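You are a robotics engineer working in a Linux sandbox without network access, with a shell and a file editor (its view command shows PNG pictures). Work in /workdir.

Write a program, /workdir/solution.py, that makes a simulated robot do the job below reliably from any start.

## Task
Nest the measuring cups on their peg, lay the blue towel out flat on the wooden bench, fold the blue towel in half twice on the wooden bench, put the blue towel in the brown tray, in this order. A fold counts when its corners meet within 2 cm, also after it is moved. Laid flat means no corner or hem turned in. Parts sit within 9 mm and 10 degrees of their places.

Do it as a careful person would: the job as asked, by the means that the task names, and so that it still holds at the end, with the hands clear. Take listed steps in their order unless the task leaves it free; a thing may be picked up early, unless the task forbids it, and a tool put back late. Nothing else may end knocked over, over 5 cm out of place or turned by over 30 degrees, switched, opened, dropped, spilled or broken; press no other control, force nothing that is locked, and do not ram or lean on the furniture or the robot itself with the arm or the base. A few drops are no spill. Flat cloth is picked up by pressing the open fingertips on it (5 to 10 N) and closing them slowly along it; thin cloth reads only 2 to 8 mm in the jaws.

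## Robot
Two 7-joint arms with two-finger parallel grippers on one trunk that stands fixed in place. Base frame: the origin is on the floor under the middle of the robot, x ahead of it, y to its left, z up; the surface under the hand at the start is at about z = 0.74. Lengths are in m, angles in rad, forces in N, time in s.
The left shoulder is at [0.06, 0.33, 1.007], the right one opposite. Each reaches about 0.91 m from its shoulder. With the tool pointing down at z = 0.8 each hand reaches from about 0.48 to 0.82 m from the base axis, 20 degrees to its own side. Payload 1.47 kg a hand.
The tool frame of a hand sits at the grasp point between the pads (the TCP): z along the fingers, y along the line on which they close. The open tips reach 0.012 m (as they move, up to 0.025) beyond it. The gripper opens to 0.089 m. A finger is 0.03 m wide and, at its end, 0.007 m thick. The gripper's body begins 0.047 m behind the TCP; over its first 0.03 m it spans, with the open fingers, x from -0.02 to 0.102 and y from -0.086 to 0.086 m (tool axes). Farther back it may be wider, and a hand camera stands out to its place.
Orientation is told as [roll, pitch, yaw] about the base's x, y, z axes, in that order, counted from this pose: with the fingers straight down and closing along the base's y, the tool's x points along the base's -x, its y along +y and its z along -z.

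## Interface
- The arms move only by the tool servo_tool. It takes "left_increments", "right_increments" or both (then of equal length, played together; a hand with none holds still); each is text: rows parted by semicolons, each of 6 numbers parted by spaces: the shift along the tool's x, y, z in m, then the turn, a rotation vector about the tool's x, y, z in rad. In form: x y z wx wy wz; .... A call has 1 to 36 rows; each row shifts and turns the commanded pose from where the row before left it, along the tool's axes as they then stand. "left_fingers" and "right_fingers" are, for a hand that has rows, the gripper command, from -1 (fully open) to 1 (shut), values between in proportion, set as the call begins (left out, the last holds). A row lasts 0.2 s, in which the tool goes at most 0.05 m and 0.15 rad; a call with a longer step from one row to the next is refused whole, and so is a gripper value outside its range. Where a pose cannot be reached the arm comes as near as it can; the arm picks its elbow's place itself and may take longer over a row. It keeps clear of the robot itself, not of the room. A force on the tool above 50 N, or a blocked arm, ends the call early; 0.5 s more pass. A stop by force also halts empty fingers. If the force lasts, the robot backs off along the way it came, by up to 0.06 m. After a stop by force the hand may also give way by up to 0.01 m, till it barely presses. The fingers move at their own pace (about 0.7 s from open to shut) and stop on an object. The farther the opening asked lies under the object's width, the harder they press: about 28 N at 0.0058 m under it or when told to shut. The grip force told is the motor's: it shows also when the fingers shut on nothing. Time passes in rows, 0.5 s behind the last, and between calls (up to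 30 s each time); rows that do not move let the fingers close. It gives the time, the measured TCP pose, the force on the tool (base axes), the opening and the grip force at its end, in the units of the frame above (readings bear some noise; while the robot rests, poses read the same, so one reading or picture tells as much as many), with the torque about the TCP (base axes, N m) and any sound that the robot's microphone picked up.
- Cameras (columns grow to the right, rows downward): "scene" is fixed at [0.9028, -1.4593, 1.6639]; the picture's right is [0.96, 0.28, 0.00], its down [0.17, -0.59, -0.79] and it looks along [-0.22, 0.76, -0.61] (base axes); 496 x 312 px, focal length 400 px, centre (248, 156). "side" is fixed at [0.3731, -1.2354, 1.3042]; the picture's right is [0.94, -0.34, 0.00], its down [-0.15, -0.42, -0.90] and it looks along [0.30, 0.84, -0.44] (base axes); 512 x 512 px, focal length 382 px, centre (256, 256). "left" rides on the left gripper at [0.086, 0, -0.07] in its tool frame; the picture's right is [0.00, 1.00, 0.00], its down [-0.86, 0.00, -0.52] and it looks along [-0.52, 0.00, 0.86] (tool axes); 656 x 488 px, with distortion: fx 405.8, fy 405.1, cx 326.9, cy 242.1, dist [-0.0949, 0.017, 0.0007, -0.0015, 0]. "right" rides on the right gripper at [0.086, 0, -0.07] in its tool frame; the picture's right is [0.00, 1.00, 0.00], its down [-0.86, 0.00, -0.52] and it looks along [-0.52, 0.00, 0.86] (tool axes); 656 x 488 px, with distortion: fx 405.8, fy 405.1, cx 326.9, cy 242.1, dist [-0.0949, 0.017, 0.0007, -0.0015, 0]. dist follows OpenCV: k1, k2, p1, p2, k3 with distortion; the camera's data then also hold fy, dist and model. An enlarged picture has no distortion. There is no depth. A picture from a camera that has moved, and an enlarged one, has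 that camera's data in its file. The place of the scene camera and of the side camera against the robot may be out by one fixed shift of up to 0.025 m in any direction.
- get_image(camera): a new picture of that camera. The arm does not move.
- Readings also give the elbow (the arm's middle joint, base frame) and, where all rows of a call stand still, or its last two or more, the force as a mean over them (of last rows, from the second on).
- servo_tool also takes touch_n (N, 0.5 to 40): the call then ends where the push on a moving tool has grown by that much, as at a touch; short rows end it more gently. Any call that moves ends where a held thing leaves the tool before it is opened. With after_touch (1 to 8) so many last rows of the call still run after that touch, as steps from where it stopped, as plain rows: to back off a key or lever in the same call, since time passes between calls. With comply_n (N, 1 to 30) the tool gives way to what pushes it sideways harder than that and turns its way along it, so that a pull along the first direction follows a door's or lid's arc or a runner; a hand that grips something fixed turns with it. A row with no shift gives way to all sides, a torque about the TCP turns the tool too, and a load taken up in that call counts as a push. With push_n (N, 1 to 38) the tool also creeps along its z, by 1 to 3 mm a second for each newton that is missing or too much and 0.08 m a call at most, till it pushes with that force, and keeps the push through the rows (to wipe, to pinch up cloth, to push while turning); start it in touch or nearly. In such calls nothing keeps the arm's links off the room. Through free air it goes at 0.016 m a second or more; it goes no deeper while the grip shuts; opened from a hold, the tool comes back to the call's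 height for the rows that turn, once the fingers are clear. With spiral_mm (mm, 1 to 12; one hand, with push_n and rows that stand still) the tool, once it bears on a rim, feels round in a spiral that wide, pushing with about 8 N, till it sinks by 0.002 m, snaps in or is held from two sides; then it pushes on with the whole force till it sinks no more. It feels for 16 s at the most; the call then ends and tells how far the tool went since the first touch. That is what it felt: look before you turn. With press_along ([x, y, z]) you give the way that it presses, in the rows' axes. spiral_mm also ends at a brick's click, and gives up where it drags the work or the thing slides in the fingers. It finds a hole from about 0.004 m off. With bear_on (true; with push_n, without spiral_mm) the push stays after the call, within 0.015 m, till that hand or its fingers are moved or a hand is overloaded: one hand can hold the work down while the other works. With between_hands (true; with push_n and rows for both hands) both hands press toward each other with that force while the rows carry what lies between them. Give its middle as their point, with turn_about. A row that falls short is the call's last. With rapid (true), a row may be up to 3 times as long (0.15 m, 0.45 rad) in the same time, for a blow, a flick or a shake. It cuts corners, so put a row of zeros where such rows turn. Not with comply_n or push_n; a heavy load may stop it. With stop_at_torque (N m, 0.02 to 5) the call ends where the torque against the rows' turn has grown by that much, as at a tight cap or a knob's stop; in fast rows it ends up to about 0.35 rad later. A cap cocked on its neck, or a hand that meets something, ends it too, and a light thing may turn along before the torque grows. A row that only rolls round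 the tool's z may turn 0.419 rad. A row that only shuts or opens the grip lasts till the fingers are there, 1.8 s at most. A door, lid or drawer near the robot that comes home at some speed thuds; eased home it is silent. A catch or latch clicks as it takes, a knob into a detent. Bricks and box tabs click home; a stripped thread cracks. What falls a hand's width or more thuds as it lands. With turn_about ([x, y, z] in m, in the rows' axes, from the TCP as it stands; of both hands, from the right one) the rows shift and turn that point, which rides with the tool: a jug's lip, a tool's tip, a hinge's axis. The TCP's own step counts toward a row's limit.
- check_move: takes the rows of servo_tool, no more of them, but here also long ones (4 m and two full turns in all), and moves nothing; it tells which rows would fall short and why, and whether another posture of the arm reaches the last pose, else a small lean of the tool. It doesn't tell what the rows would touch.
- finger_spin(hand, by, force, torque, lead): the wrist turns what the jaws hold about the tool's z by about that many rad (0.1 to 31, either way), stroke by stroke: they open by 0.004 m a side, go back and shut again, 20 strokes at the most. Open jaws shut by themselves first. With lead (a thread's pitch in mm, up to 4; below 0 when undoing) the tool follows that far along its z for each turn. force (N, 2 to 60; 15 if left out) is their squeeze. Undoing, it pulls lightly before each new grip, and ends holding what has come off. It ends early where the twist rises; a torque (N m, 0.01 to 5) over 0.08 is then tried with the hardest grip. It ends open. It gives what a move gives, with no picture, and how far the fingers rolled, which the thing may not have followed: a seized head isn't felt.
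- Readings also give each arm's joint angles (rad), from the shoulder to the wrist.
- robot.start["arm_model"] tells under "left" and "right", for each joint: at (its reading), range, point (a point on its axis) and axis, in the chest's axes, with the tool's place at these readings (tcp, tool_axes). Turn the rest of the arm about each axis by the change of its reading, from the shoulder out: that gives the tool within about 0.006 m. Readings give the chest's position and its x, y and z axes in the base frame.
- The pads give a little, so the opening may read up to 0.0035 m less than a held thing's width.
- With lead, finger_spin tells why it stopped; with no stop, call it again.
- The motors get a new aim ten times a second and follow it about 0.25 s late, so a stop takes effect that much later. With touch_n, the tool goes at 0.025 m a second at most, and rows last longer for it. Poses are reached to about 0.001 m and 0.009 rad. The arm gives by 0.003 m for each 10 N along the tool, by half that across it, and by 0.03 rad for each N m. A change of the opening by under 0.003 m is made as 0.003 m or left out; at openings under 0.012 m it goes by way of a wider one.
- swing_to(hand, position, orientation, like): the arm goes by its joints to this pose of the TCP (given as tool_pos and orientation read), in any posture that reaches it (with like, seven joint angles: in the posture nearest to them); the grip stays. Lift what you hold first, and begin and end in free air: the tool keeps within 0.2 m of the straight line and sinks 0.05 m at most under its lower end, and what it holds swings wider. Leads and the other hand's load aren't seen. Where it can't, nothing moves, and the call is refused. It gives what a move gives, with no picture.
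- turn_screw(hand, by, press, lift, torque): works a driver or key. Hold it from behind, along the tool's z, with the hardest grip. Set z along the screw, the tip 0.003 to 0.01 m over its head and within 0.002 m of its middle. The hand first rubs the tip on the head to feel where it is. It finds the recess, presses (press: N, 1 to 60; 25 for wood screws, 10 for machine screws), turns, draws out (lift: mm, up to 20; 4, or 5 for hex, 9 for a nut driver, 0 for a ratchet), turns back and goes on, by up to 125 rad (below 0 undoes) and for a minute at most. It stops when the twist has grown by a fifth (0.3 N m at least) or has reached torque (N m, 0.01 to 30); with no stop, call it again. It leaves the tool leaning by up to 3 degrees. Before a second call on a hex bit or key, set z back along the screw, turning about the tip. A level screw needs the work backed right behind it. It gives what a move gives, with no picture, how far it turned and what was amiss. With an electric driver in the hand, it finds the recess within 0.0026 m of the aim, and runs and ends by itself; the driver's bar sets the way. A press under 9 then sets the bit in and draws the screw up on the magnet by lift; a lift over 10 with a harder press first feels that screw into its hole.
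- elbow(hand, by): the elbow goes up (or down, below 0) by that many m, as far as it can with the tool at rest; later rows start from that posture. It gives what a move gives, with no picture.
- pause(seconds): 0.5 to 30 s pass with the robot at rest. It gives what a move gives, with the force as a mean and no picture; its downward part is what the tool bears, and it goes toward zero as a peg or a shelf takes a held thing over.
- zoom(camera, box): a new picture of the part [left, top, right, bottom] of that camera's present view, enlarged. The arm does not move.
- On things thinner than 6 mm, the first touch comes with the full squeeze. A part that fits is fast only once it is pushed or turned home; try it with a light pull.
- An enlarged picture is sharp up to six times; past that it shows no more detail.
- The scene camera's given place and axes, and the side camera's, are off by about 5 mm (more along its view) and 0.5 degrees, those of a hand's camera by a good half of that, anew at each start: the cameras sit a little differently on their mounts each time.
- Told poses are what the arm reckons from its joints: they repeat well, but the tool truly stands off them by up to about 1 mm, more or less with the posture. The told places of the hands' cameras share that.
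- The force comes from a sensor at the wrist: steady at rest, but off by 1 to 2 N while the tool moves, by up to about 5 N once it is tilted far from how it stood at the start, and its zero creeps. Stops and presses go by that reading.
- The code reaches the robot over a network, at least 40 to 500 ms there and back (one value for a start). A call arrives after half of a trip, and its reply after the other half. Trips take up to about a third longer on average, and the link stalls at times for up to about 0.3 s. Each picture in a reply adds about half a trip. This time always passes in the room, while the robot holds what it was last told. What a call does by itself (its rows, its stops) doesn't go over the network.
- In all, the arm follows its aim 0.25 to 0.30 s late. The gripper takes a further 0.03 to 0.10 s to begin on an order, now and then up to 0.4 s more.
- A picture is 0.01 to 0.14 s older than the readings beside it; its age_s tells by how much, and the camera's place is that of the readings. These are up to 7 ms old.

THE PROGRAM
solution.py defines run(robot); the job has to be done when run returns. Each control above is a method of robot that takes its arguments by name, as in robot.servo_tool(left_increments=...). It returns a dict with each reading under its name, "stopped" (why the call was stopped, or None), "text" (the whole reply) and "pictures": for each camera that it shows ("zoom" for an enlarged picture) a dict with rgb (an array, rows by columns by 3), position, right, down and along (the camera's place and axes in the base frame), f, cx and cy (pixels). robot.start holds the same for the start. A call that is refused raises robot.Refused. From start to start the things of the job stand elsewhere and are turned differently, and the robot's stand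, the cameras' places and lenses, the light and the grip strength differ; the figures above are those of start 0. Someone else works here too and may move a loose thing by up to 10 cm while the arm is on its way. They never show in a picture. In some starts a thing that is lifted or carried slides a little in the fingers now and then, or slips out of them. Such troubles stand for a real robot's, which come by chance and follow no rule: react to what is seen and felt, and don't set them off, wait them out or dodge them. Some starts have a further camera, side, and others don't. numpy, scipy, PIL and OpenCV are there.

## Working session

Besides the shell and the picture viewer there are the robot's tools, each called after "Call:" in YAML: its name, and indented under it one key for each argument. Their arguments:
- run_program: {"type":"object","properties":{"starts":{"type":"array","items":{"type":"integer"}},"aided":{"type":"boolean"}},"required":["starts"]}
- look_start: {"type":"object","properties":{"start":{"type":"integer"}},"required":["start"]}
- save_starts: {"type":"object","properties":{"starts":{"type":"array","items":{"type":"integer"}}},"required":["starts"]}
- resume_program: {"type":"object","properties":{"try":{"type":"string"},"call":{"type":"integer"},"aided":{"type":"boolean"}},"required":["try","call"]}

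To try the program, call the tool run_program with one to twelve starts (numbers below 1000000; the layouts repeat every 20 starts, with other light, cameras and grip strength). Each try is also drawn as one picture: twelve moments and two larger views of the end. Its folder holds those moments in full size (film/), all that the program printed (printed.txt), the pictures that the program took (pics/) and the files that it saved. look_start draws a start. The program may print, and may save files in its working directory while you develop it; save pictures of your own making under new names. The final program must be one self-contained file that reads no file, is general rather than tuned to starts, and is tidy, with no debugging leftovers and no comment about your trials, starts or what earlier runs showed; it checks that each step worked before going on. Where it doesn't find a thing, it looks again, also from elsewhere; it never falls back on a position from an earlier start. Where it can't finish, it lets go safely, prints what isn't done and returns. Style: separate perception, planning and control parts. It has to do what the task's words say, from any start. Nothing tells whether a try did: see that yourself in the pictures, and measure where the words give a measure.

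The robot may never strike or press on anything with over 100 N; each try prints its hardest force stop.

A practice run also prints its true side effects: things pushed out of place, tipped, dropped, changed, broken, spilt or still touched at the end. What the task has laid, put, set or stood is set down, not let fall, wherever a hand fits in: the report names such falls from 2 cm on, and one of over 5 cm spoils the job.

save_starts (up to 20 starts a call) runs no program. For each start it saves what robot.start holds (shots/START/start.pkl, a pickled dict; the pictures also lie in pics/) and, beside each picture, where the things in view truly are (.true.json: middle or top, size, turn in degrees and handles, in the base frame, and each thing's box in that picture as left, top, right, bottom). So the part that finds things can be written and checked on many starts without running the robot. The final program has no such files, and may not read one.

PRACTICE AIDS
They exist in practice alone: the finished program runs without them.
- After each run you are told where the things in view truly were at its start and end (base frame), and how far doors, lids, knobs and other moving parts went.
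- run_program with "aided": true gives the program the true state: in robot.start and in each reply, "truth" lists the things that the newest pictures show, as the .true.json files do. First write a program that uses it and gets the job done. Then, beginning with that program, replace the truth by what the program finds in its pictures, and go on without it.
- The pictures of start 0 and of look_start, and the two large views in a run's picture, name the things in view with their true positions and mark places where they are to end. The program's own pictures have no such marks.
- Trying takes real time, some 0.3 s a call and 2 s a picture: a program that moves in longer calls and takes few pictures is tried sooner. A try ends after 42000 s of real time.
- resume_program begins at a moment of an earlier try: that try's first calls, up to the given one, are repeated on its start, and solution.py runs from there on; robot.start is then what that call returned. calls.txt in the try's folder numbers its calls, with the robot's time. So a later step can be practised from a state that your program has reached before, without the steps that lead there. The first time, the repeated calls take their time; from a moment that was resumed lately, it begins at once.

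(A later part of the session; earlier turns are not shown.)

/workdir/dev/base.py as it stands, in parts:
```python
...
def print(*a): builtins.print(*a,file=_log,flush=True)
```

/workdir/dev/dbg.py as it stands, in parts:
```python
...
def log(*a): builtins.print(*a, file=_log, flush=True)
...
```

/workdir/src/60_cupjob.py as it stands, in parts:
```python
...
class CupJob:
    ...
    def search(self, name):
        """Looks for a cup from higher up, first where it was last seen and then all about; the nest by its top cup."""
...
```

```bash
cd /workdir && cat > tmp/seton.py <<'EOF'
import sys,glob,re,numpy as np
rows=[]
for d in sorted(sum((glob.glob(f'runs/{r}_start*') for r in sys.argv[1:]),[])):
    L=open(d+'/log.txt').read().split('\n'); act=''
    for i,l in enumerate(L):
        if l.startswith('ACTION'): act=l.split()[1]
        if re.search(r'servo\[4\] push_n=8',l):
            prev=L[i-1]
            res=next((m for m in L[i:i+12] if 'PINCH' in m or 'CLOSED' in m),None)
            if not res: continue
            for h,name in (('l','left'),('r','right')):
                m=re.search(r' %s \[([^\]]*)\] \[[^\]]*\] F\[([^\]]*)\]'%h,l)
                if not m: continue
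                p=np.array(m.group(1).split(),float);F=np.array(m.group(2).split(),float)
                m0=re.search(r' %s \[([^\]]*)\] \[[^\]]*\] F\[([^\]]*)\]'%h,prev)
                F0=np.array(m0.group(2).split(),float) if m0 else np.zeros(3)
                op=float(res.split()[1]) if 'CLOSED' in res else float(re.search(name+r"': ([0-9.]+)",res).group(1))
                zs=[np.array(re.search(r' %s \[([^\]]*)\]'%h,x).group(1).split(),float)[2] for x in L[i:i+6]]
                Fs=[np.array(re.search(r' %s \[[^\]]*\] \[[^\]]*\] F\[([^\]]*)\]'%h,x).group(1).split(),float)[2] for x in L[i:i+6]]
                rows.append((act,F[2],F0[2],op*1000,d[5:],h,float(re.search(r't=([0-9.]+)',l).group(1)),np.round(zs,3).tolist(),Fs))
for act in ('hem','edge','fold1','fold2'):
    R=[r for r in rows if r[0]==act]
    for lo,hi in ((-9,2),(2,4),(4,6),(6,8),(8,10),(10,99)):
        o=np.array([r[3] for r in R if lo<=r[1]<hi])
        if len(o): print(act,lo,hi,'n',len(o),'miss',(o<1).sum(),'thin',((o>=1)&(o<2.15)).sum(),'med',np.median(o))
for r in rows:
    if r[0]=='fold2' or r[0]=='hem' and r[3]<1.9: print(*r)
EOF
python3 tmp/seton.py 039 041
```

```text
hem 2 4 n 3 miss 0 thin 1 med 2.7
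hem 4 6 n 6 miss 1 thin 0 med 2.6
hem 6 8 n 67 miss 4 thin 9 med 2.7
hem 8 10 n 96 miss 7 thin 20 med 2.7
hem 10 99 n 54 miss 3 thin 15 med 2.4
edge 2 4 n 2 miss 0 thin 0 med 5.3500000000000005
edge 4 6 n 12 miss 0 thin 1 med 3.75
edge 6 8 n 89 miss 1 thin 3 med 3.2
edge 8 10 n 103 miss 0 thin 8 med 2.8
edge 10 99 n 36 miss 1 thin 1 med 2.8
fold1 6 8 n 3 miss 0 thin 0 med 2.7
fold1 8 10 n 36 miss 0 thin 0 med 2.8
fold1 10 99 n 31 miss 0 thin 0 med 2.8
fold2 6 8 n 9 miss 0 thin 0 med 4.1000000000000005
fold2 8 10 n 21 miss 0 thin 0 med 4.3
fold2 10 99 n 1 miss 0 thin 0 med 4.5
hem 10.2 -0.2 0.0 039_start40 r 260.9 [0.765, 0.766, 0.766, 0.767, 0.767, 0.766] [np.float64(10.2), np.float64(8.5), np.float64(8.8), np.float64(7.2), np.float64(9.2), np.float64(3.3)]
fold2 7.1 -0.2 4.7 039_start40 l 410.6 [0.765, 0.766, 0.767, 0.767, 0.767, 0.767] [np.float64(7.1), np.float64(8.6), np.float64(8.7), np.float64(8.3), np.float64(7.8), np.float64(3.1)]
fold2 7.8 0.5 4.3 039_start41 l 452.2 [0.765, 0.766, 0.767, 0.767, 0.767, 0.767] [np.float64(7.8), np.float64(9.2), np.float64(8.1), np.float64(6.9), np.float64(7.5), np.float64(3.0)]
fold2 6.8 -0.1 3.9 039_start42 l 419.0 [0.765, 0.766, 0.767, 0.767, 0.767, 0.767] [np.float64(6.8), np.float64(9.2), np.float64(9.6), np.float64(8.6), np.float64(7.6), np.float64(3.1)]
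fold2 7.2 0.3 4.0 039_start43 l 367.5 [0.766, 0.767, 0.767, 0.767, 0.767, 0.767] [np.float64(7.2), np.float64(7.8), np.float64(9.0), np.float64(8.0), np.float64(8.1), np.float64(3.3)]
fold2 7.9 0.0 4.0 039_start44 l 441.0 [0.765, 0.766, 0.767, 0.767, 0.767, 0.767] [np.float64(7.9), np.float64(8.9), np.float64(8.3), np.float64(9.5), np.float64(7.2), np.float64(2.8)]
fold2 8.0 0.2 3.9 039_start45 l 396.1 [0.766, 0.767, 0.767, 0.767, 0.767, 0.767] [np.float64(8.0), np.float64(8.8), np.float64(8.8), np.float64(8.5), np.float64(7.1), np.float64(3.1)]
fold2 9.6 -0.2 4.4 039_start46 l 466.5 [0.766, 0.767, 0.767, 0.767, 0.767, 0.767] [np.float64(9.6), np.float64(9.2), np.float64(7.4), np.float64(9.7), np.float64(8.1), np.float64(2.9)]
fold2 7.9 0.3 4.0 039_start47 l 360.8 [0.764, 0.765, 0.766, 0.766, 0.766, 0.766] [np.float64(7.9), np.float64(9.7), np.float64(8.6), np.float64(7.6), np.float64(7.9), np.float64(3.0)]
fold2 8.0 0.2 4.4 039_start48 l 387.2 [0.765, 0.766, 0.766, 0.766, 0.766, 0.766] [np.float64(8.0), np.float64(7.1), np.float64(10.0), np.float64(7.8), np.float64(7.6), np.float64(3.1)]
hem 7.2 -0.1 0.0 039_start49 r 506.7 [0.766, 0.767, 0.768, 0.768, 0.768, 0.768] [np.float64(7.2), np.float64(8.1), np.float64(8.1), np.float64(8.7), np.float64(8.5), np.float64(2.6)]
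hem 10.0 -1.0 1.5 039_start49 l 780.8 [0.765, 0.766, 0.766, 0.766, 0.766, 0.767] [np.float64(10.0), np.float64(8.3), np.float64(8.5), np.float64(8.6), np.float64(8.1), np.float64(3.2)]
hem 9.0 0.1 0.0 039_start49 r 985.8 [0.764, 0.766, 0.766, 0.766, 0.766, 0.766] [np.float64(9.0), np.float64(8.6), np.float64(7.8), np.float64(8.6), np.float64(7.9), np.float64(3.1)]
fold2 9.2 -0.7 4.0 039_start50 l 481.2 [0.765, 0.766, 0.767, 0.767, 0.767, 0.767] [np.float64(9.2), np.float64(8.2), np.float64(9.2), np.float64(7.3), np.float64(8.6), np.float64(2.6)]
hem 7.8 0.1 0.0 039_start51 l 307.7 [0.765, 0.766, 0.767, 0.768, 0.767, 0.767] [np.float64(7.8), np.float64(9.6), np.float64(8.4), np.float64(8.9), np.float64(8.8), np.float64(3.0)]
fold2 8.0 0.5 4.4 039_start51 l 452.5 [0.764, 0.766, 0.766, 0.767, 0.766, 0.766] [np.float64(8.0), np.float64(8.7), np.float64(8.8), np.float64(6.9), np.float64(9.2), np.float64(3.0)]
hem 7.5 0.2 1.6 041_start52 l 298.7 [0.765, 0.766, 0.767, 0.767, 0.767, 0.767] [np.float64(7.5), np.float64(7.9), np.float64(8.7), np.float64(7.9), np.float64(8.8), np.float64(2.8)]
hem 9.5 0.0 0.7 041_start52 l 503.3 [0.765, 0.766, 0.767, 0.767, 0.767, 0.767] [np.float64(9.5), np.float64(10.1), np.float64(8.2), np.float64(9.0), np.float64(5.8), np.float64(3.1)]
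fold2 9.0 0.5 2.3 041_start52 l 1296.1 [0.765, 0.767, 0.767, 0.767, 0.767, 0.767] [np.float64(9.0), np.float64(8.1), np.float64(8.6), np.float64(8.3), np.float64(7.9), np.float64(3.0)]
fold2 8.7 0.1 4.4 041_start52 l 2143.7 [0.766, 0.767, 0.767, 0.767, 0.767, 0.767] [np.float64(8.7), np.float64(8.1), np.float64(8.7), np.float64(8.4), np.float64(7.9), np.float64(3.5)]
fold2 8.8 0.8 4.0 041_start53 l 645.9 [0.765, 0.766, 0.767, 0.767, 0.767, 0.767] [np.float64(8.8), np.float64(8.2), np.float64(10.0), np.float64(8.4), np.float64(8.3), np.float64(3.1)]
hem 8.2 0.2 0.0 041_start54 r 322.1 [0.765, 0.766, 0.767, 0.767, 0.767, 0.766] [np.float64(8.2), np.float64(7.9), np.float64(9.0), np.float64(7.5), np.float64(8.9), np.float64(2.8)]
hem 8.2 -0.2 1.6 041_start54 l 476.3 [0.766, 0.767, 0.768, 0.768, 0.768, 0.768] [np.float64(8.2), np.float64(9.7), np.float64(8.2), np.float64(7.9), np.float64(8.0), np.float64(2.5)]
hem 8.0 0.2 1.6 041_start54 r 476.3 [0.765, 0.766, 0.766, 0.767, 0.767, 0.766] [np.float64(8.0), np.float64(9.3), np.float64(9.4), np.float64(8.0), np.float64(7.8), np.float64(4.3)]
fold2 11.0 -0.3 4.5 041_start54 l 996.8 [0.765, 0.766, 0.766, 0.767, 0.767, 0.767] [np.float64(11.0), np.float64(8.9), np.float64(8.2), np.float64(9.0), np.float64(6.2), np.float64(2.5)]
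hem 7.4 -0.2 0.0 041_start54 r 1339.6 [0.766, 0.767, 0.768, 0.768, 0.768, 0.768] [np.float64(7.4), np.float64(8.6), np.float64(9.5), np.float64(8.5), np.float64(6.8), np.float64(3.5)]
fold2 8.1 0.5 4.5 041_start54 l 2122.0 [0.765, 0.766, 0.767, 0.767, 0.767, 0.767] [np.float64(8.1), np.float64(9.8), np.float64(9.0), np.float64(7.9), np.float64(7.0), np.float64(5.0)]
hem 9.6 0.0 1.1 041_start55 l 243.0 [0.765, 0.766, 0.766, 0.767, 0.767, 0.766] [np.float64(9.6), np.float64(8.4), np.float64(8.2), np.float64(8.9), np.float64(7.2), np.float64(3.1)]
hem 11.7 0.0 0.8 041_start55 r 672.0 [0.765, 0.766, 0.767, 0.767, 0.767, 0.767] [np.float64(11.7), np.float64(8.5), np.float64(7.3), np.float64(9.5), np.float64(7.3), np.float64(2.9)]
hem 8.3 -0.2 0.0 041_start55 l 839.2 [0.765, 0.766, 0.766, 0.767, 0.767, 0.766] [np.float64(8.3), np.float64(9.7), np.float64(8.2), np.float64(7.6), np.float64(7.7), np.float64(2.8)]
fold2 9.7 -0.1 3.9 041_start55 l 1006.3 [0.765, 0.766, 0.767, 0.767, 0.767, 0.767] [np.float64(9.7), np.float64(8.6), np.float64(7.9), np.float64(8.3), np.float64(8.0), np.float64(2.8)]
fold2 9.4 -0.8 4.5 041_start55 l 1300.2 [0.765, 0.766, 0.767, 0.767, 0.767, 0.767] [np.float64(9.4), np.float64(9.3), np.float64(8.0), np.float64(7.0), np.float64(6.8), np.float64(3.6)]
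fold2 8.4 -0.2 4.4 041_start56 l 472.0 [0.766, 0.767, 0.767, 0.768, 0.767, 0.767] [np.float64(8.4), np.float64(9.4), np.float64(7.9), np.float64(8.7), np.float64(8.3), np.float64(2.8)]
fold2 8.4 -0.3 4.1000000000000005 041_start56 l 760.9 [0.765, 0.766, 0.767, 0.767, 0.767, 0.767] [np.float64(8.4), np.float64(7.6), np.float64(8.6), np.float64(8.7), np.float64(8.4), np.float64(3.8)]
fold2 9.0 0.0 4.8 041_start56 l 1303.4 [0.766, 0.767, 0.767, 0.768, 0.767, 0.767] [np.float64(9.0), np.float64(9.0), np.float64(8.0), np.float64(8.9), np.float64(8.6), np.float64(2.8)]
fold2 9.8 0.0 4.3 041_start57 l 532.6 [0.765, 0.766, 0.767, 0.767, 0.767, 0.767] [np.float64(9.8), np.float64(9.0), np.float64(8.6), np.float64(7.0), np.float64(7.8), np.float64(2.7)]
hem 9.3 -0.1 0.0 041_start58 l 407.6 [0.764, 0.765, 0.766, 0.766, 0.766, 0.766] [np.float64(9.3), np.float64(8.8), np.float64(8.8), np.float64(7.6), np.float64(8.1), np.float64(2.8)]
hem 10.4 -0.3 1.5 041_start58 r 437.7 [0.765, 0.766, 0.766, 0.767, 0.767, 0.766] [np.float64(10.4), np.float64(9.6), np.float64(10.2), np.float64(6.8), np.float64(7.0), np.float64(2.6)]
fold2 8.3 -0.5 2.8 041_start58 l 689.8 [0.765, 0.766, 0.766, 0.767, 0.767, 0.766] [np.float64(8.3), np.float64(8.1), np.float64(9.6), np.float64(7.7), np.float64(9.1), np.float64(3.0)]
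fold2 8.5 -0.5 4.1000000000000005 041_start58 l 877.7 [0.765, 0.766, 0.767, 0.767, 0.767, 0.767] [np.float64(8.5), np.float64(8.1), np.float64(8.2), np.float64(8.4), np.float64(8.4), np.float64(3.2)]
fold2 7.7 0.0 4.8 041_start59 l 508.8 [0.765, 0.766, 0.767, 0.767, 0.767, 0.767] [np.float64(7.7), np.float64(8.4), np.float64(9.2), np.float64(9.2), np.float64(6.2), np.float64(2.9)]
fold2 8.1 0.4 2.8 041_start59 l 1056.4 [0.765, 0.766, 0.767, 0.767, 0.767, 0.767] [np.float64(8.1), np.float64(9.0), np.float64(8.6), np.float64(6.9), np.float64(8.5), np.float64(3.1)]
fold2 8.9 0.2 6.0 041_start59 l 1439.3 [0.765, 0.766, 0.767, 0.767, 0.767, 0.767] [np.float64(8.9), np.float64(7.8), np.float64(8.4), np.float64(7.8), np.float64(7.3), np.float64(3.0)]
hem 8.8 0.1 0.0 041_start60 l 228.8 [0.765, 0.766, 0.766, 0.767, 0.766, 0.766] [np.float64(8.8), np.float64(9.7), np.float64(9.0), np.float64(7.6), np.float64(9.4), np.float64(3.2)]
fold2 7.8 -0.4 4.3 041_start60 l 429.8 [0.765, 0.766, 0.767, 0.767, 0.767, 0.767] [np.float64(7.8), np.float64(8.9), np.float64(9.5), np.float64(8.7), np.float64(7.4), np.float64(2.3)]
hem 5.9 0.5 0.0 041_start61 r 236.1 [0.767, 0.767, 0.768, 0.769, 0.768, 0.768] [np.float64(5.9), np.float64(11.4), np.float64(7.4), np.float64(7.9), np.float64(7.4), np.float64(3.2)]
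fold2 8.2 0.0 4.4 041_start61 l 522.8 [0.765, 0.766, 0.766, 0.766, 0.766, 0.766] [np.float64(8.2), np.float64(8.9), np.float64(8.5), np.float64(8.5), np.float64(7.1), np.float64(3.2)]
hem 7.7 0.1 0.0 041_start62 l 763.9 [0.766, 0.767, 0.768, 0.768, 0.768, 0.767] [np.float64(7.7), np.float64(7.1), np.float64(8.4), np.float64(7.9), np.float64(8.1), np.float64(3.1)]
fold2 8.3 0.4 2.8 041_start62 l 1120.8 [0.765, 0.766, 0.767, 0.767, 0.767, 0.767] [np.float64(8.3), np.float64(9.8), np.float64(7.4), np.float64(8.4), np.float64(7.7), np.float64(2.7)]
hem 9.2 0.5 0.0 041_start62 l 1259.0 [0.765, 0.766, 0.767, 0.767, 0.767, 0.766] [np.float64(9.2), np.float64(8.5), np.float64(9.8), np.float64(7.8), np.float64(7.5), np.float64(3.4)]
hem 12.6 0.3 0.0 041_start62 r 1259.0 [0.765, 0.766, 0.766, 0.767, 0.767, 0.766] [np.float64(12.6), np.float64(9.1), np.float64(16.0), np.float64(8.1), np.float64(11.8), np.float64(3.3)]
hem 9.4 0.8 1.6 041_start62 r 1369.5 [0.765, 0.766, 0.766, 0.767, 0.767, 0.767] [np.float64(9.4), np.float64(9.4), np.float64(8.5), np.float64(7.3), np.float64(8.7), np.float64(3.0)]
hem 8.4 1.1 1.6 041_start62 l 1833.0 [0.765, 0.766, 0.767, 0.767, 0.767, 0.767] [np.float64(8.4), np.float64(7.2), np.float64(9.0), np.float64(7.8), np.float64(8.9), np.float64(3.1)]
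fold2 7.3 0.6 4.1000000000000005 041_start63 l 756.4 [0.765, 0.766, 0.767, 0.767, 0.767, 0.766] [np.float64(7.3), np.float64(9.6), np.float64(9.0), np.float64(8.1), np.float64(7.8), np.float64(3.6)]
```

```bash
cd /workdir && cat > tmp/goes.py <<'EOF'
import sys,glob,re,numpy as np
rows=[]
for d in sorted(sum((glob.glob(f'runs/{r}_start*') for r in sys.argv[1:]),[])):
    try: L=[l for l in open(d+'/log.txt') if not l.startswith('#')]
    except: continue
    goes=[];att=0
    for l in L:
        if l.startswith('ATTEMPT'): att=int(l.split()[1])
        if l.startswith('LOOK'):
            goes.append(dict(a=float(re.search(r'area ([0-9.]+)',l).group(1)),act='',p=None,att=att,n=l.split()[1]))
        if l.startswith('ACTION') and goes: goes[-1]['act']=l.split()[1]
        if 'PINCH' in l and goes: goes[-1]['p']=[float(x)*1000 for x in re.findall(r"': ([0-9.]+)",l)]
    for i,g in enumerate(goes[:-1]):
        if g['act'] in('hem','edge','blind','trail') and g['p']:
            k=next((j for j in range(i+1,len(goes)) if goes[j]['act']=='smooth'),None)
            rows.append((g['act'],g['att']>0,g['a'],min(g['p']),max(g['p']),goes[i+1]['a'],(k-i) if k else np.nan,d[5:],g['n']))
for redo in (False,True):
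  for act in ('blind','edge','hem','trail'):
    for lo,hi in ((0,3.8),(3.8,5),(5,6.5),(6.5,99)):
        R=np.array([(r[2],r[5],r[6]) for r in rows if r[0]==act and r[1]==redo and lo<=r[4]<hi and r[3]>1 and r[2]<0.85])
        if len(R): print('redo',redo,act,lo,hi,'n',len(R),'before %.2f after %.2f goes %.1f'%tuple(np.nanmean(R,0)))
print([r for r in rows if r[0]=='trail'])
EOF
python3 tmp/goes.py 034 035 038 039 041
```

```text
redo False blind 0 3.8 n 39 before 0.39 after 0.54 goes 4.4
redo False blind 3.8 5 n 26 before 0.34 after 0.49 goes 3.9
redo False blind 5 6.5 n 12 before 0.31 after 0.49 goes 4.2
redo False blind 6.5 99 n 22 before 0.30 after 0.42 goes 4.1
redo False edge 0 3.8 n 106 before 0.52 after 0.59 goes 2.9
redo False edge 3.8 5 n 29 before 0.45 after 0.50 goes 3.8
redo False edge 5 6.5 n 5 before 0.40 after 0.42 goes 7.0
redo False edge 6.5 99 n 17 before 0.45 after 0.50 goes 2.8
redo False hem 0 3.8 n 100 before 0.63 after 0.75 goes 1.5
redo False hem 3.8 5 n 6 before 0.58 after 0.70 goes 1.7
redo False hem 5 6.5 n 3 before 0.76 after 0.68 goes 1.0
redo False hem 6.5 99 n 4 before 0.61 after 0.73 goes 1.0
redo False trail 0 3.8 n 6 before 0.29 after 0.28 goes 4.0
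redo False trail 3.8 5 n 1 before 0.23 after 0.41 goes nan
redo False trail 6.5 99 n 1 before 0.37 after 0.34 goes 5.0
redo True blind 0 3.8 n 3 before 0.36 after 0.71 goes 3.3
redo True blind 3.8 5 n 2 before 0.25 after 0.35 goes 16.5
redo True blind 5 6.5 n 1 before 0.41 after 0.36 goes 3.0
redo True blind 6.5 99 n 17 before 0.27 after 0.32 goes 6.8
redo True edge 0 3.8 n 20 before 0.51 after 0.55 goes 4.3
redo True edge 3.8 5 n 8 before 0.45 after 0.51 goes 4.0
redo True edge 5 6.5 n 3 before 0.41 after 0.47 goes 5.0
redo True edge 6.5 99 n 27 before 0.29 after 0.30 goes 13.4
redo True hem 0 3.8 n 20 before 0.56 after 0.72 goes 1.2
redo True hem 3.8 5 n 4 before 0.56 after 0.36 goes 5.0
redo True hem 5 6.5 n 2 before 0.58 after 0.49 goes 3.0
[('trail', False, 0.313, 3.4, 3.4, 0.215, nan, '034_start1', '10'), ('trail', False, 0.308, 2.8, 2.8, 0.248, nan, '034_start10', '12'), ('trail', False, 0.234, 4.8, 4.8, 0.408, nan, '034_start13', '3'), ('trail', False, 0.241, 2.8, 2.8, 0.301, nan, '034_start2', '10'), ('trail', False, 0.326, 2.8, 2.8, 0.336, nan, '034_start2', '14'), ('trail', False, 0.273, 2.2, 2.2, 0.212, nan, '034_start7', '12'), ('trail', False, 0.272, 2.7, 2.7, 0.391, 4, '035_start0', '9'), ('trail', False, 0.273, 0.8, 0.8, 0.259, nan, '035_start12', '15'), ('trail', False, 0.279, 0.7, 0.7, 0.275, nan, '035_start7', '9'), ('trail', False, 0.37, 10.7, 10.7, 0.337, 5, '041_start63', '3')]/workdir/tmp/goes.py:21: RuntimeWarning: Mean of empty slice
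  if len(R): print('redo',redo,act,lo,hi,'n',len(R),'before %.2f after %.2f goes %.1f'%tuple(np.nanmean(R,0)))
```

```bash
cd /workdir && grep -h "ERR fold1" runs/039_start*/log.txt runs/041_start*/log.txt | cut -c1-110; grep -h "M before" runs/039_start*/log.txt runs/041_start*/log.txt | cut -c1-120
```

```text
ERR fold1 pairs [-1. -3.  2.] [ 0. -5.  2.] max4 338 flat4 338 top 0.749 [[0, -169, 2], [1, -166, 0], [-1, 170
ERR fold1 pairs [ 2. -3.  2.] [ 1. -3.  2.] max4 338 flat4 338 top 0.747 [[1, -169, 2], [-1, -166, 0], [-1, 16
ERR fold1 pairs [ 0. -4.  1.] [ 0. -5.  2.] max4 341 flat4 341 top 0.748 [[-2, -170, 1], [-2, -166, 0], [2, 17
ERR fold1 pairs [ 0.  0. -2.] [ 0.  0. -1.] max4 338 flat4 338 top 0.745 [[-1, -169, 0], [-1, -169, 2], [1, 16
ERR fold1 pairs [-1. -6. -2.] [ 1. -5. -1.] max4 343 flat4 343 top 0.75 [[17, -171, 0], [18, -165, 2], [-18, 1
ERR fold1 pairs [-10.  21. -22.] [-4.  4. -1.] max4 340 flat4 340 top 0.763 [[-2, 174, 0], [9, 153, 22], [-2, 
ERR fold1 pairs [ 1. -4. -2.] [-1. -1. -1.] max4 338 flat4 338 top 0.747 [[1, -170, 0], [-1, -166, 2], [1, 168
ERR fold1 pairs [ 1. -2.  1.] [ 0. -1.  2.] max4 337 flat4 337 top 0.746 [[0, -169, 4], [-1, -167, 3], [1, 168
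ERR fold1 pairs [-1. -6.  2.] [-3. -3.  1.] max4 340 flat4 340 top 0.748 [[-2, -171, 2], [-1, -165, 0], [3, 16
ERR fold1 pairs [ -6.  -7. -15.] [-1. -1. -2.] max4 338 flat4 338 top 0.756 [[0, -170, 0], [6, -164, 15], [-2,
ERR fold1 pairs [ 3. -1.  1.] [-1. -3.  1.] max4 339 flat4 339 top 0.747 [[2, -169, 1], [-1, -168, 0], [0, 170
ERR fold1 pairs [-4. 10. -9.] [ 2.  6. -2.] max4 341 flat4 341 top 0.755 [[-2, 172, 5], [3, 162, 14], [-2, -17
ERR fold1 pairs [1. 6. 5.] [1. 7. 6.] max4 341 flat4 341 top 0.759 [[1, 170, 11], [0, 164, 6], [-1, -171, 0], 
ERR fold1 pairs [ 1. -4. -2.] [ 3. -7. -1.] max4 340 flat4 340 top 0.764 [[1, -169, 0], [-1, -165, 2], [-2, 17
ERR fold1 pairs [ 1. -2.  1.] [ 0. -2.  5.] max4 336 flat4 336 top 0.748 [[0, -168, 2], [-1, -166, 1], [0, 168
ERR fold1 pairs [ 0. -6.  2.] [ 0. -8.  2.] max4 342 flat4 342 top 0.748 [[-2, -170, 2], [-2, -164, 0], [2, 17
ERR fold1 pairs [-1. -3.  2.] [-2. -3.  4.] max4 338 flat4 338 top 0.749 [[-1, -169, 2], [0, -166, 0], [2, 169
ERR fold1 pairs [-13.  18.   5.] [ 4.  7. 14.] max4 337 flat4 337 top 0.755 [[-3, 171, 8], [10, 153, 3], [-5, 
ERR fold1 pairs [ 0. -4. -2.] [-1. -3. -4.] max4 339 flat4 339 top 0.75 [[1, -170, 0], [1, -166, 2], [-1, 169,
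ERR fold1 pairs [ -8.  10. -15.] [ 0.  7. -2.] max4 339 flat4 339 top 0.756 [[-2, 170, 0], [6, 160, 15], [-2, 
ERR fold1 pairs [ -3.   8. -11.] [ 1.  8. -3.] max4 341 flat4 341 top 0.752 [[0, 170, 0], [3, 163, 11], [-2, -
ERR fold1 pairs [ -3.   3. -11.] [-1. -2. -3.] max4 334 flat4 334 top 0.755 [[1, 167, 3], [4, 164, 14], [-2, -
ERR fold1 pairs [-2. -5.  2.] [ 1. -6.  8.] max4 340 flat4 340 top 0.749 [[-1, -170, 2], [1, -165, 0], [0, 170
ERR fold1 pairs [ 0. -5.  3.] [ 4. -5. 11.] max4 339 flat4 339 top 0.752 [[-2, -169, 3], [-2, -164, 0], [-1, 1
ERR fold1 pairs [-1. -4. -2.] [-1. -1. -5.] max4 339 flat4 339 top 0.751 [[1, -170, 0], [2, -166, 2], [-1, 169
ERR fold1 pairs [ 1. -5. -2.] [-1. -4. -1.] max4 339 flat4 339 top 0.748 [[1, -170, 0], [0, -165, 2], [0, 169,
ERR fold1 pairs [-1. -5. -2.] [-3. -2. -1.] max4 340 flat4 340 top 0.748 [[-1, -171, 0], [0, -166, 2], [2, 169
ERR fold1 pairs [-1. -6. -2.] [-1. -2. -2.] max4 339 flat4 339 top 0.749 [[-1, -170, 0], [0, -164, 2], [1, 168
ERR fold1 pairs [-4. 11. -9.] [-2.  2. -1.] max4 339 flat4 339 top 0.753 [[-2, 172, 3], [3, 161, 12], [1, -167
ERR fold1 pairs [ 2. -5. -1.] [-1. -3. -5.] max4 338 flat4 338 top 0.749 [[3, -169, 0], [1, -164, 1], [-1, 168
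ERR fold1 pairs [ 0. -5. -2.] [-1. -2. -1.] max4 339 flat4 339 top 0.747 [[0, -170, 0], [0, -165, 2], [0, 169,
ERR fold1 pairs [2. 5. 0.] [ 0.  4. -2.] max4 341 flat4 341 top 0.748 [[2, 171, 1], [-1, 166, 1], [-1, -170, 3
ERR fold1 pairs [ 0.  5. -2.] [ 3.  4. -3.] max4 339 flat4 339 top 0.762 [[0, 170, 4], [0, 165, 6], [-2, -169,
ERR fold1 pairs [-2. -5. -6.] [-1. -5. -1.] max4 342 flat4 342 top 0.752 [[1, -171, 0], [3, -166, 6], [-1, 171
ERR fold1 pairs [ 1. -3.  3.] [-1. -5.  2.] max4 340 flat4 340 top 0.749 [[0, -170, 3], [-1, -166, 0], [1, 170
  M before y [-166, -163, 172, 167] x [-30, -29, -27, -27] z [2, 0, 0, 2] op 0.0465 0.0855
  M before y [-168, -165, 170, 167] x [-24, -26, -23, -22] z [2, 0, 0, 2] op 0.0464 0.085
  M before y [-168, -164, 173, 168] x [-28, -28, -27, -27] z [1, 0, 0, 2] op 0.0465 0.0849
  M before y [-167, -167, 171, 171] x [-27, -27, -28, -28] z [0, 2, 1, 0] op 0.0459 0.0856
  M before y [-172, -166, 171, 165] x [-26, -24, -25, -25] z [0, 2, 1, 0] op 0.046 0.0848
  M before y [174, 153, -166, -162] x [-22, -12, -22, -26] z [0, 22, 6, 5] op 0.0464 0.0846
  M before y [-168, -164, 170, 169] x [-25, -26, -24, -25] z [0, 2, 1, 0] op 0.0455 0.0855
  M before y [-166, -164, 171, 170] x [-25, -26, -26, -26] z [4, 3, 0, 2] op 0.046 0.0848
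  M before y [-168, -162, 172, 169] x [-24, -23, -22, -25] z [2, 0, 0, 1] op 0.0464 0.0848
  M before y [-170, -163, 168, 167] x [-26, -20, -26, -27] z [0, 15, 2, 0] op 0.046 0.0848
  M before y [-170, -169, 169, 166] x [-25, -28, -25, -26] z [1, 0, 0, 1] op 0.0465 0.0856
  M before y [166, 160, -175, -168] x [-26, -26, -22, -21] z [11, 6, 0, 6] op 0.0465 0.0849
  M before y [-169, -167, 167, 165] x [-24, -25, -20, -20] z [2, 1, 1, 6] op 0.046 0.0849
  M before y [-171, -168, 167, 164] x [-28, -27, -25, -27] z [2, 0, 0, 4] op 0.0464 0.0856
  M before y [161, 143, -176, -169] x [-25, -12, -25, -21] z [8, 3, 0, 14] op 0.0464 0.0848
  M before y [-173, -169, 166, 163] x [-27, -27, -25, -26] z [0, 2, 4, 0] op 0.0464 0.0848
  M before y [167, 157, -172, -165] x [-23, -15, -25, -25] z [0, 15, 6, 4] op 0.0465 0.0848
  M before y [166, 158, -175, -167] x [-26, -23, -24, -23] z [0, 11, 7, 4] op 0.0459 0.0848
  M before y [163, 160, -169, -171] x [-24, -21, -26, -27] z [3, 14, 3, 0] op 0.0464 0.0848
  M before y [-170, -165, 170, 164] x [-28, -26, -24, -23] z [2, 0, 0, 8] op 0.0464 0.0848
  M before y [-172, -167, 167, 162] x [-26, -26, -28, -24] z [3, 0, 0, 11] op 0.0461 0.0848
  M before y [-170, -166, 169, 168] x [-26, -25, -25, -26] z [0, 2, 5, 0] op 0.0461 0.0848
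  M before y [-170, -165, 169, 165] x [-23, -24, -25, -26] z [0, 2, 1, 0] op 0.0463 0.0855
  M before y [-171, -166, 169, 167] x [-26, -25, -25, -28] z [0, 2, 1, 0] op 0.0463 0.0848
  M before y [-171, -165, 168, 166] x [-23, -22, -21, -22] z [0, 2, 2, 0] op 0.0456 0.0856
  M before y [170, 159, -169, -167] x [-25, -21, -21, -23] z [3, 12, 6, 5] op 0.0456 0.0848
  M before y [-170, -165, 168, 165] x [-22, -24, -21, -22] z [0, 1, 5, 0] op 0.0464 0.0856
  M before y [-171, -166, 168, 166] x [-29, -29, -27, -28] z [0, 2, 1, 0] op 0.0465 0.0848
  M before y [169, 164, -172, -168] x [-24, -26, -28, -28] z [1, 1, 3, 1] op 0.0455 0.0847
  M before y [-174, -169, 168, 163] x [-21, -19, -21, -22] z [0, 6, 1, 0] op 0.0468 0.0848
  M before y [-168, -165, 172, 167] x [-22, -23, -23, -24] z [3, 0, 0, 2] op 0.0459 0.0847
```

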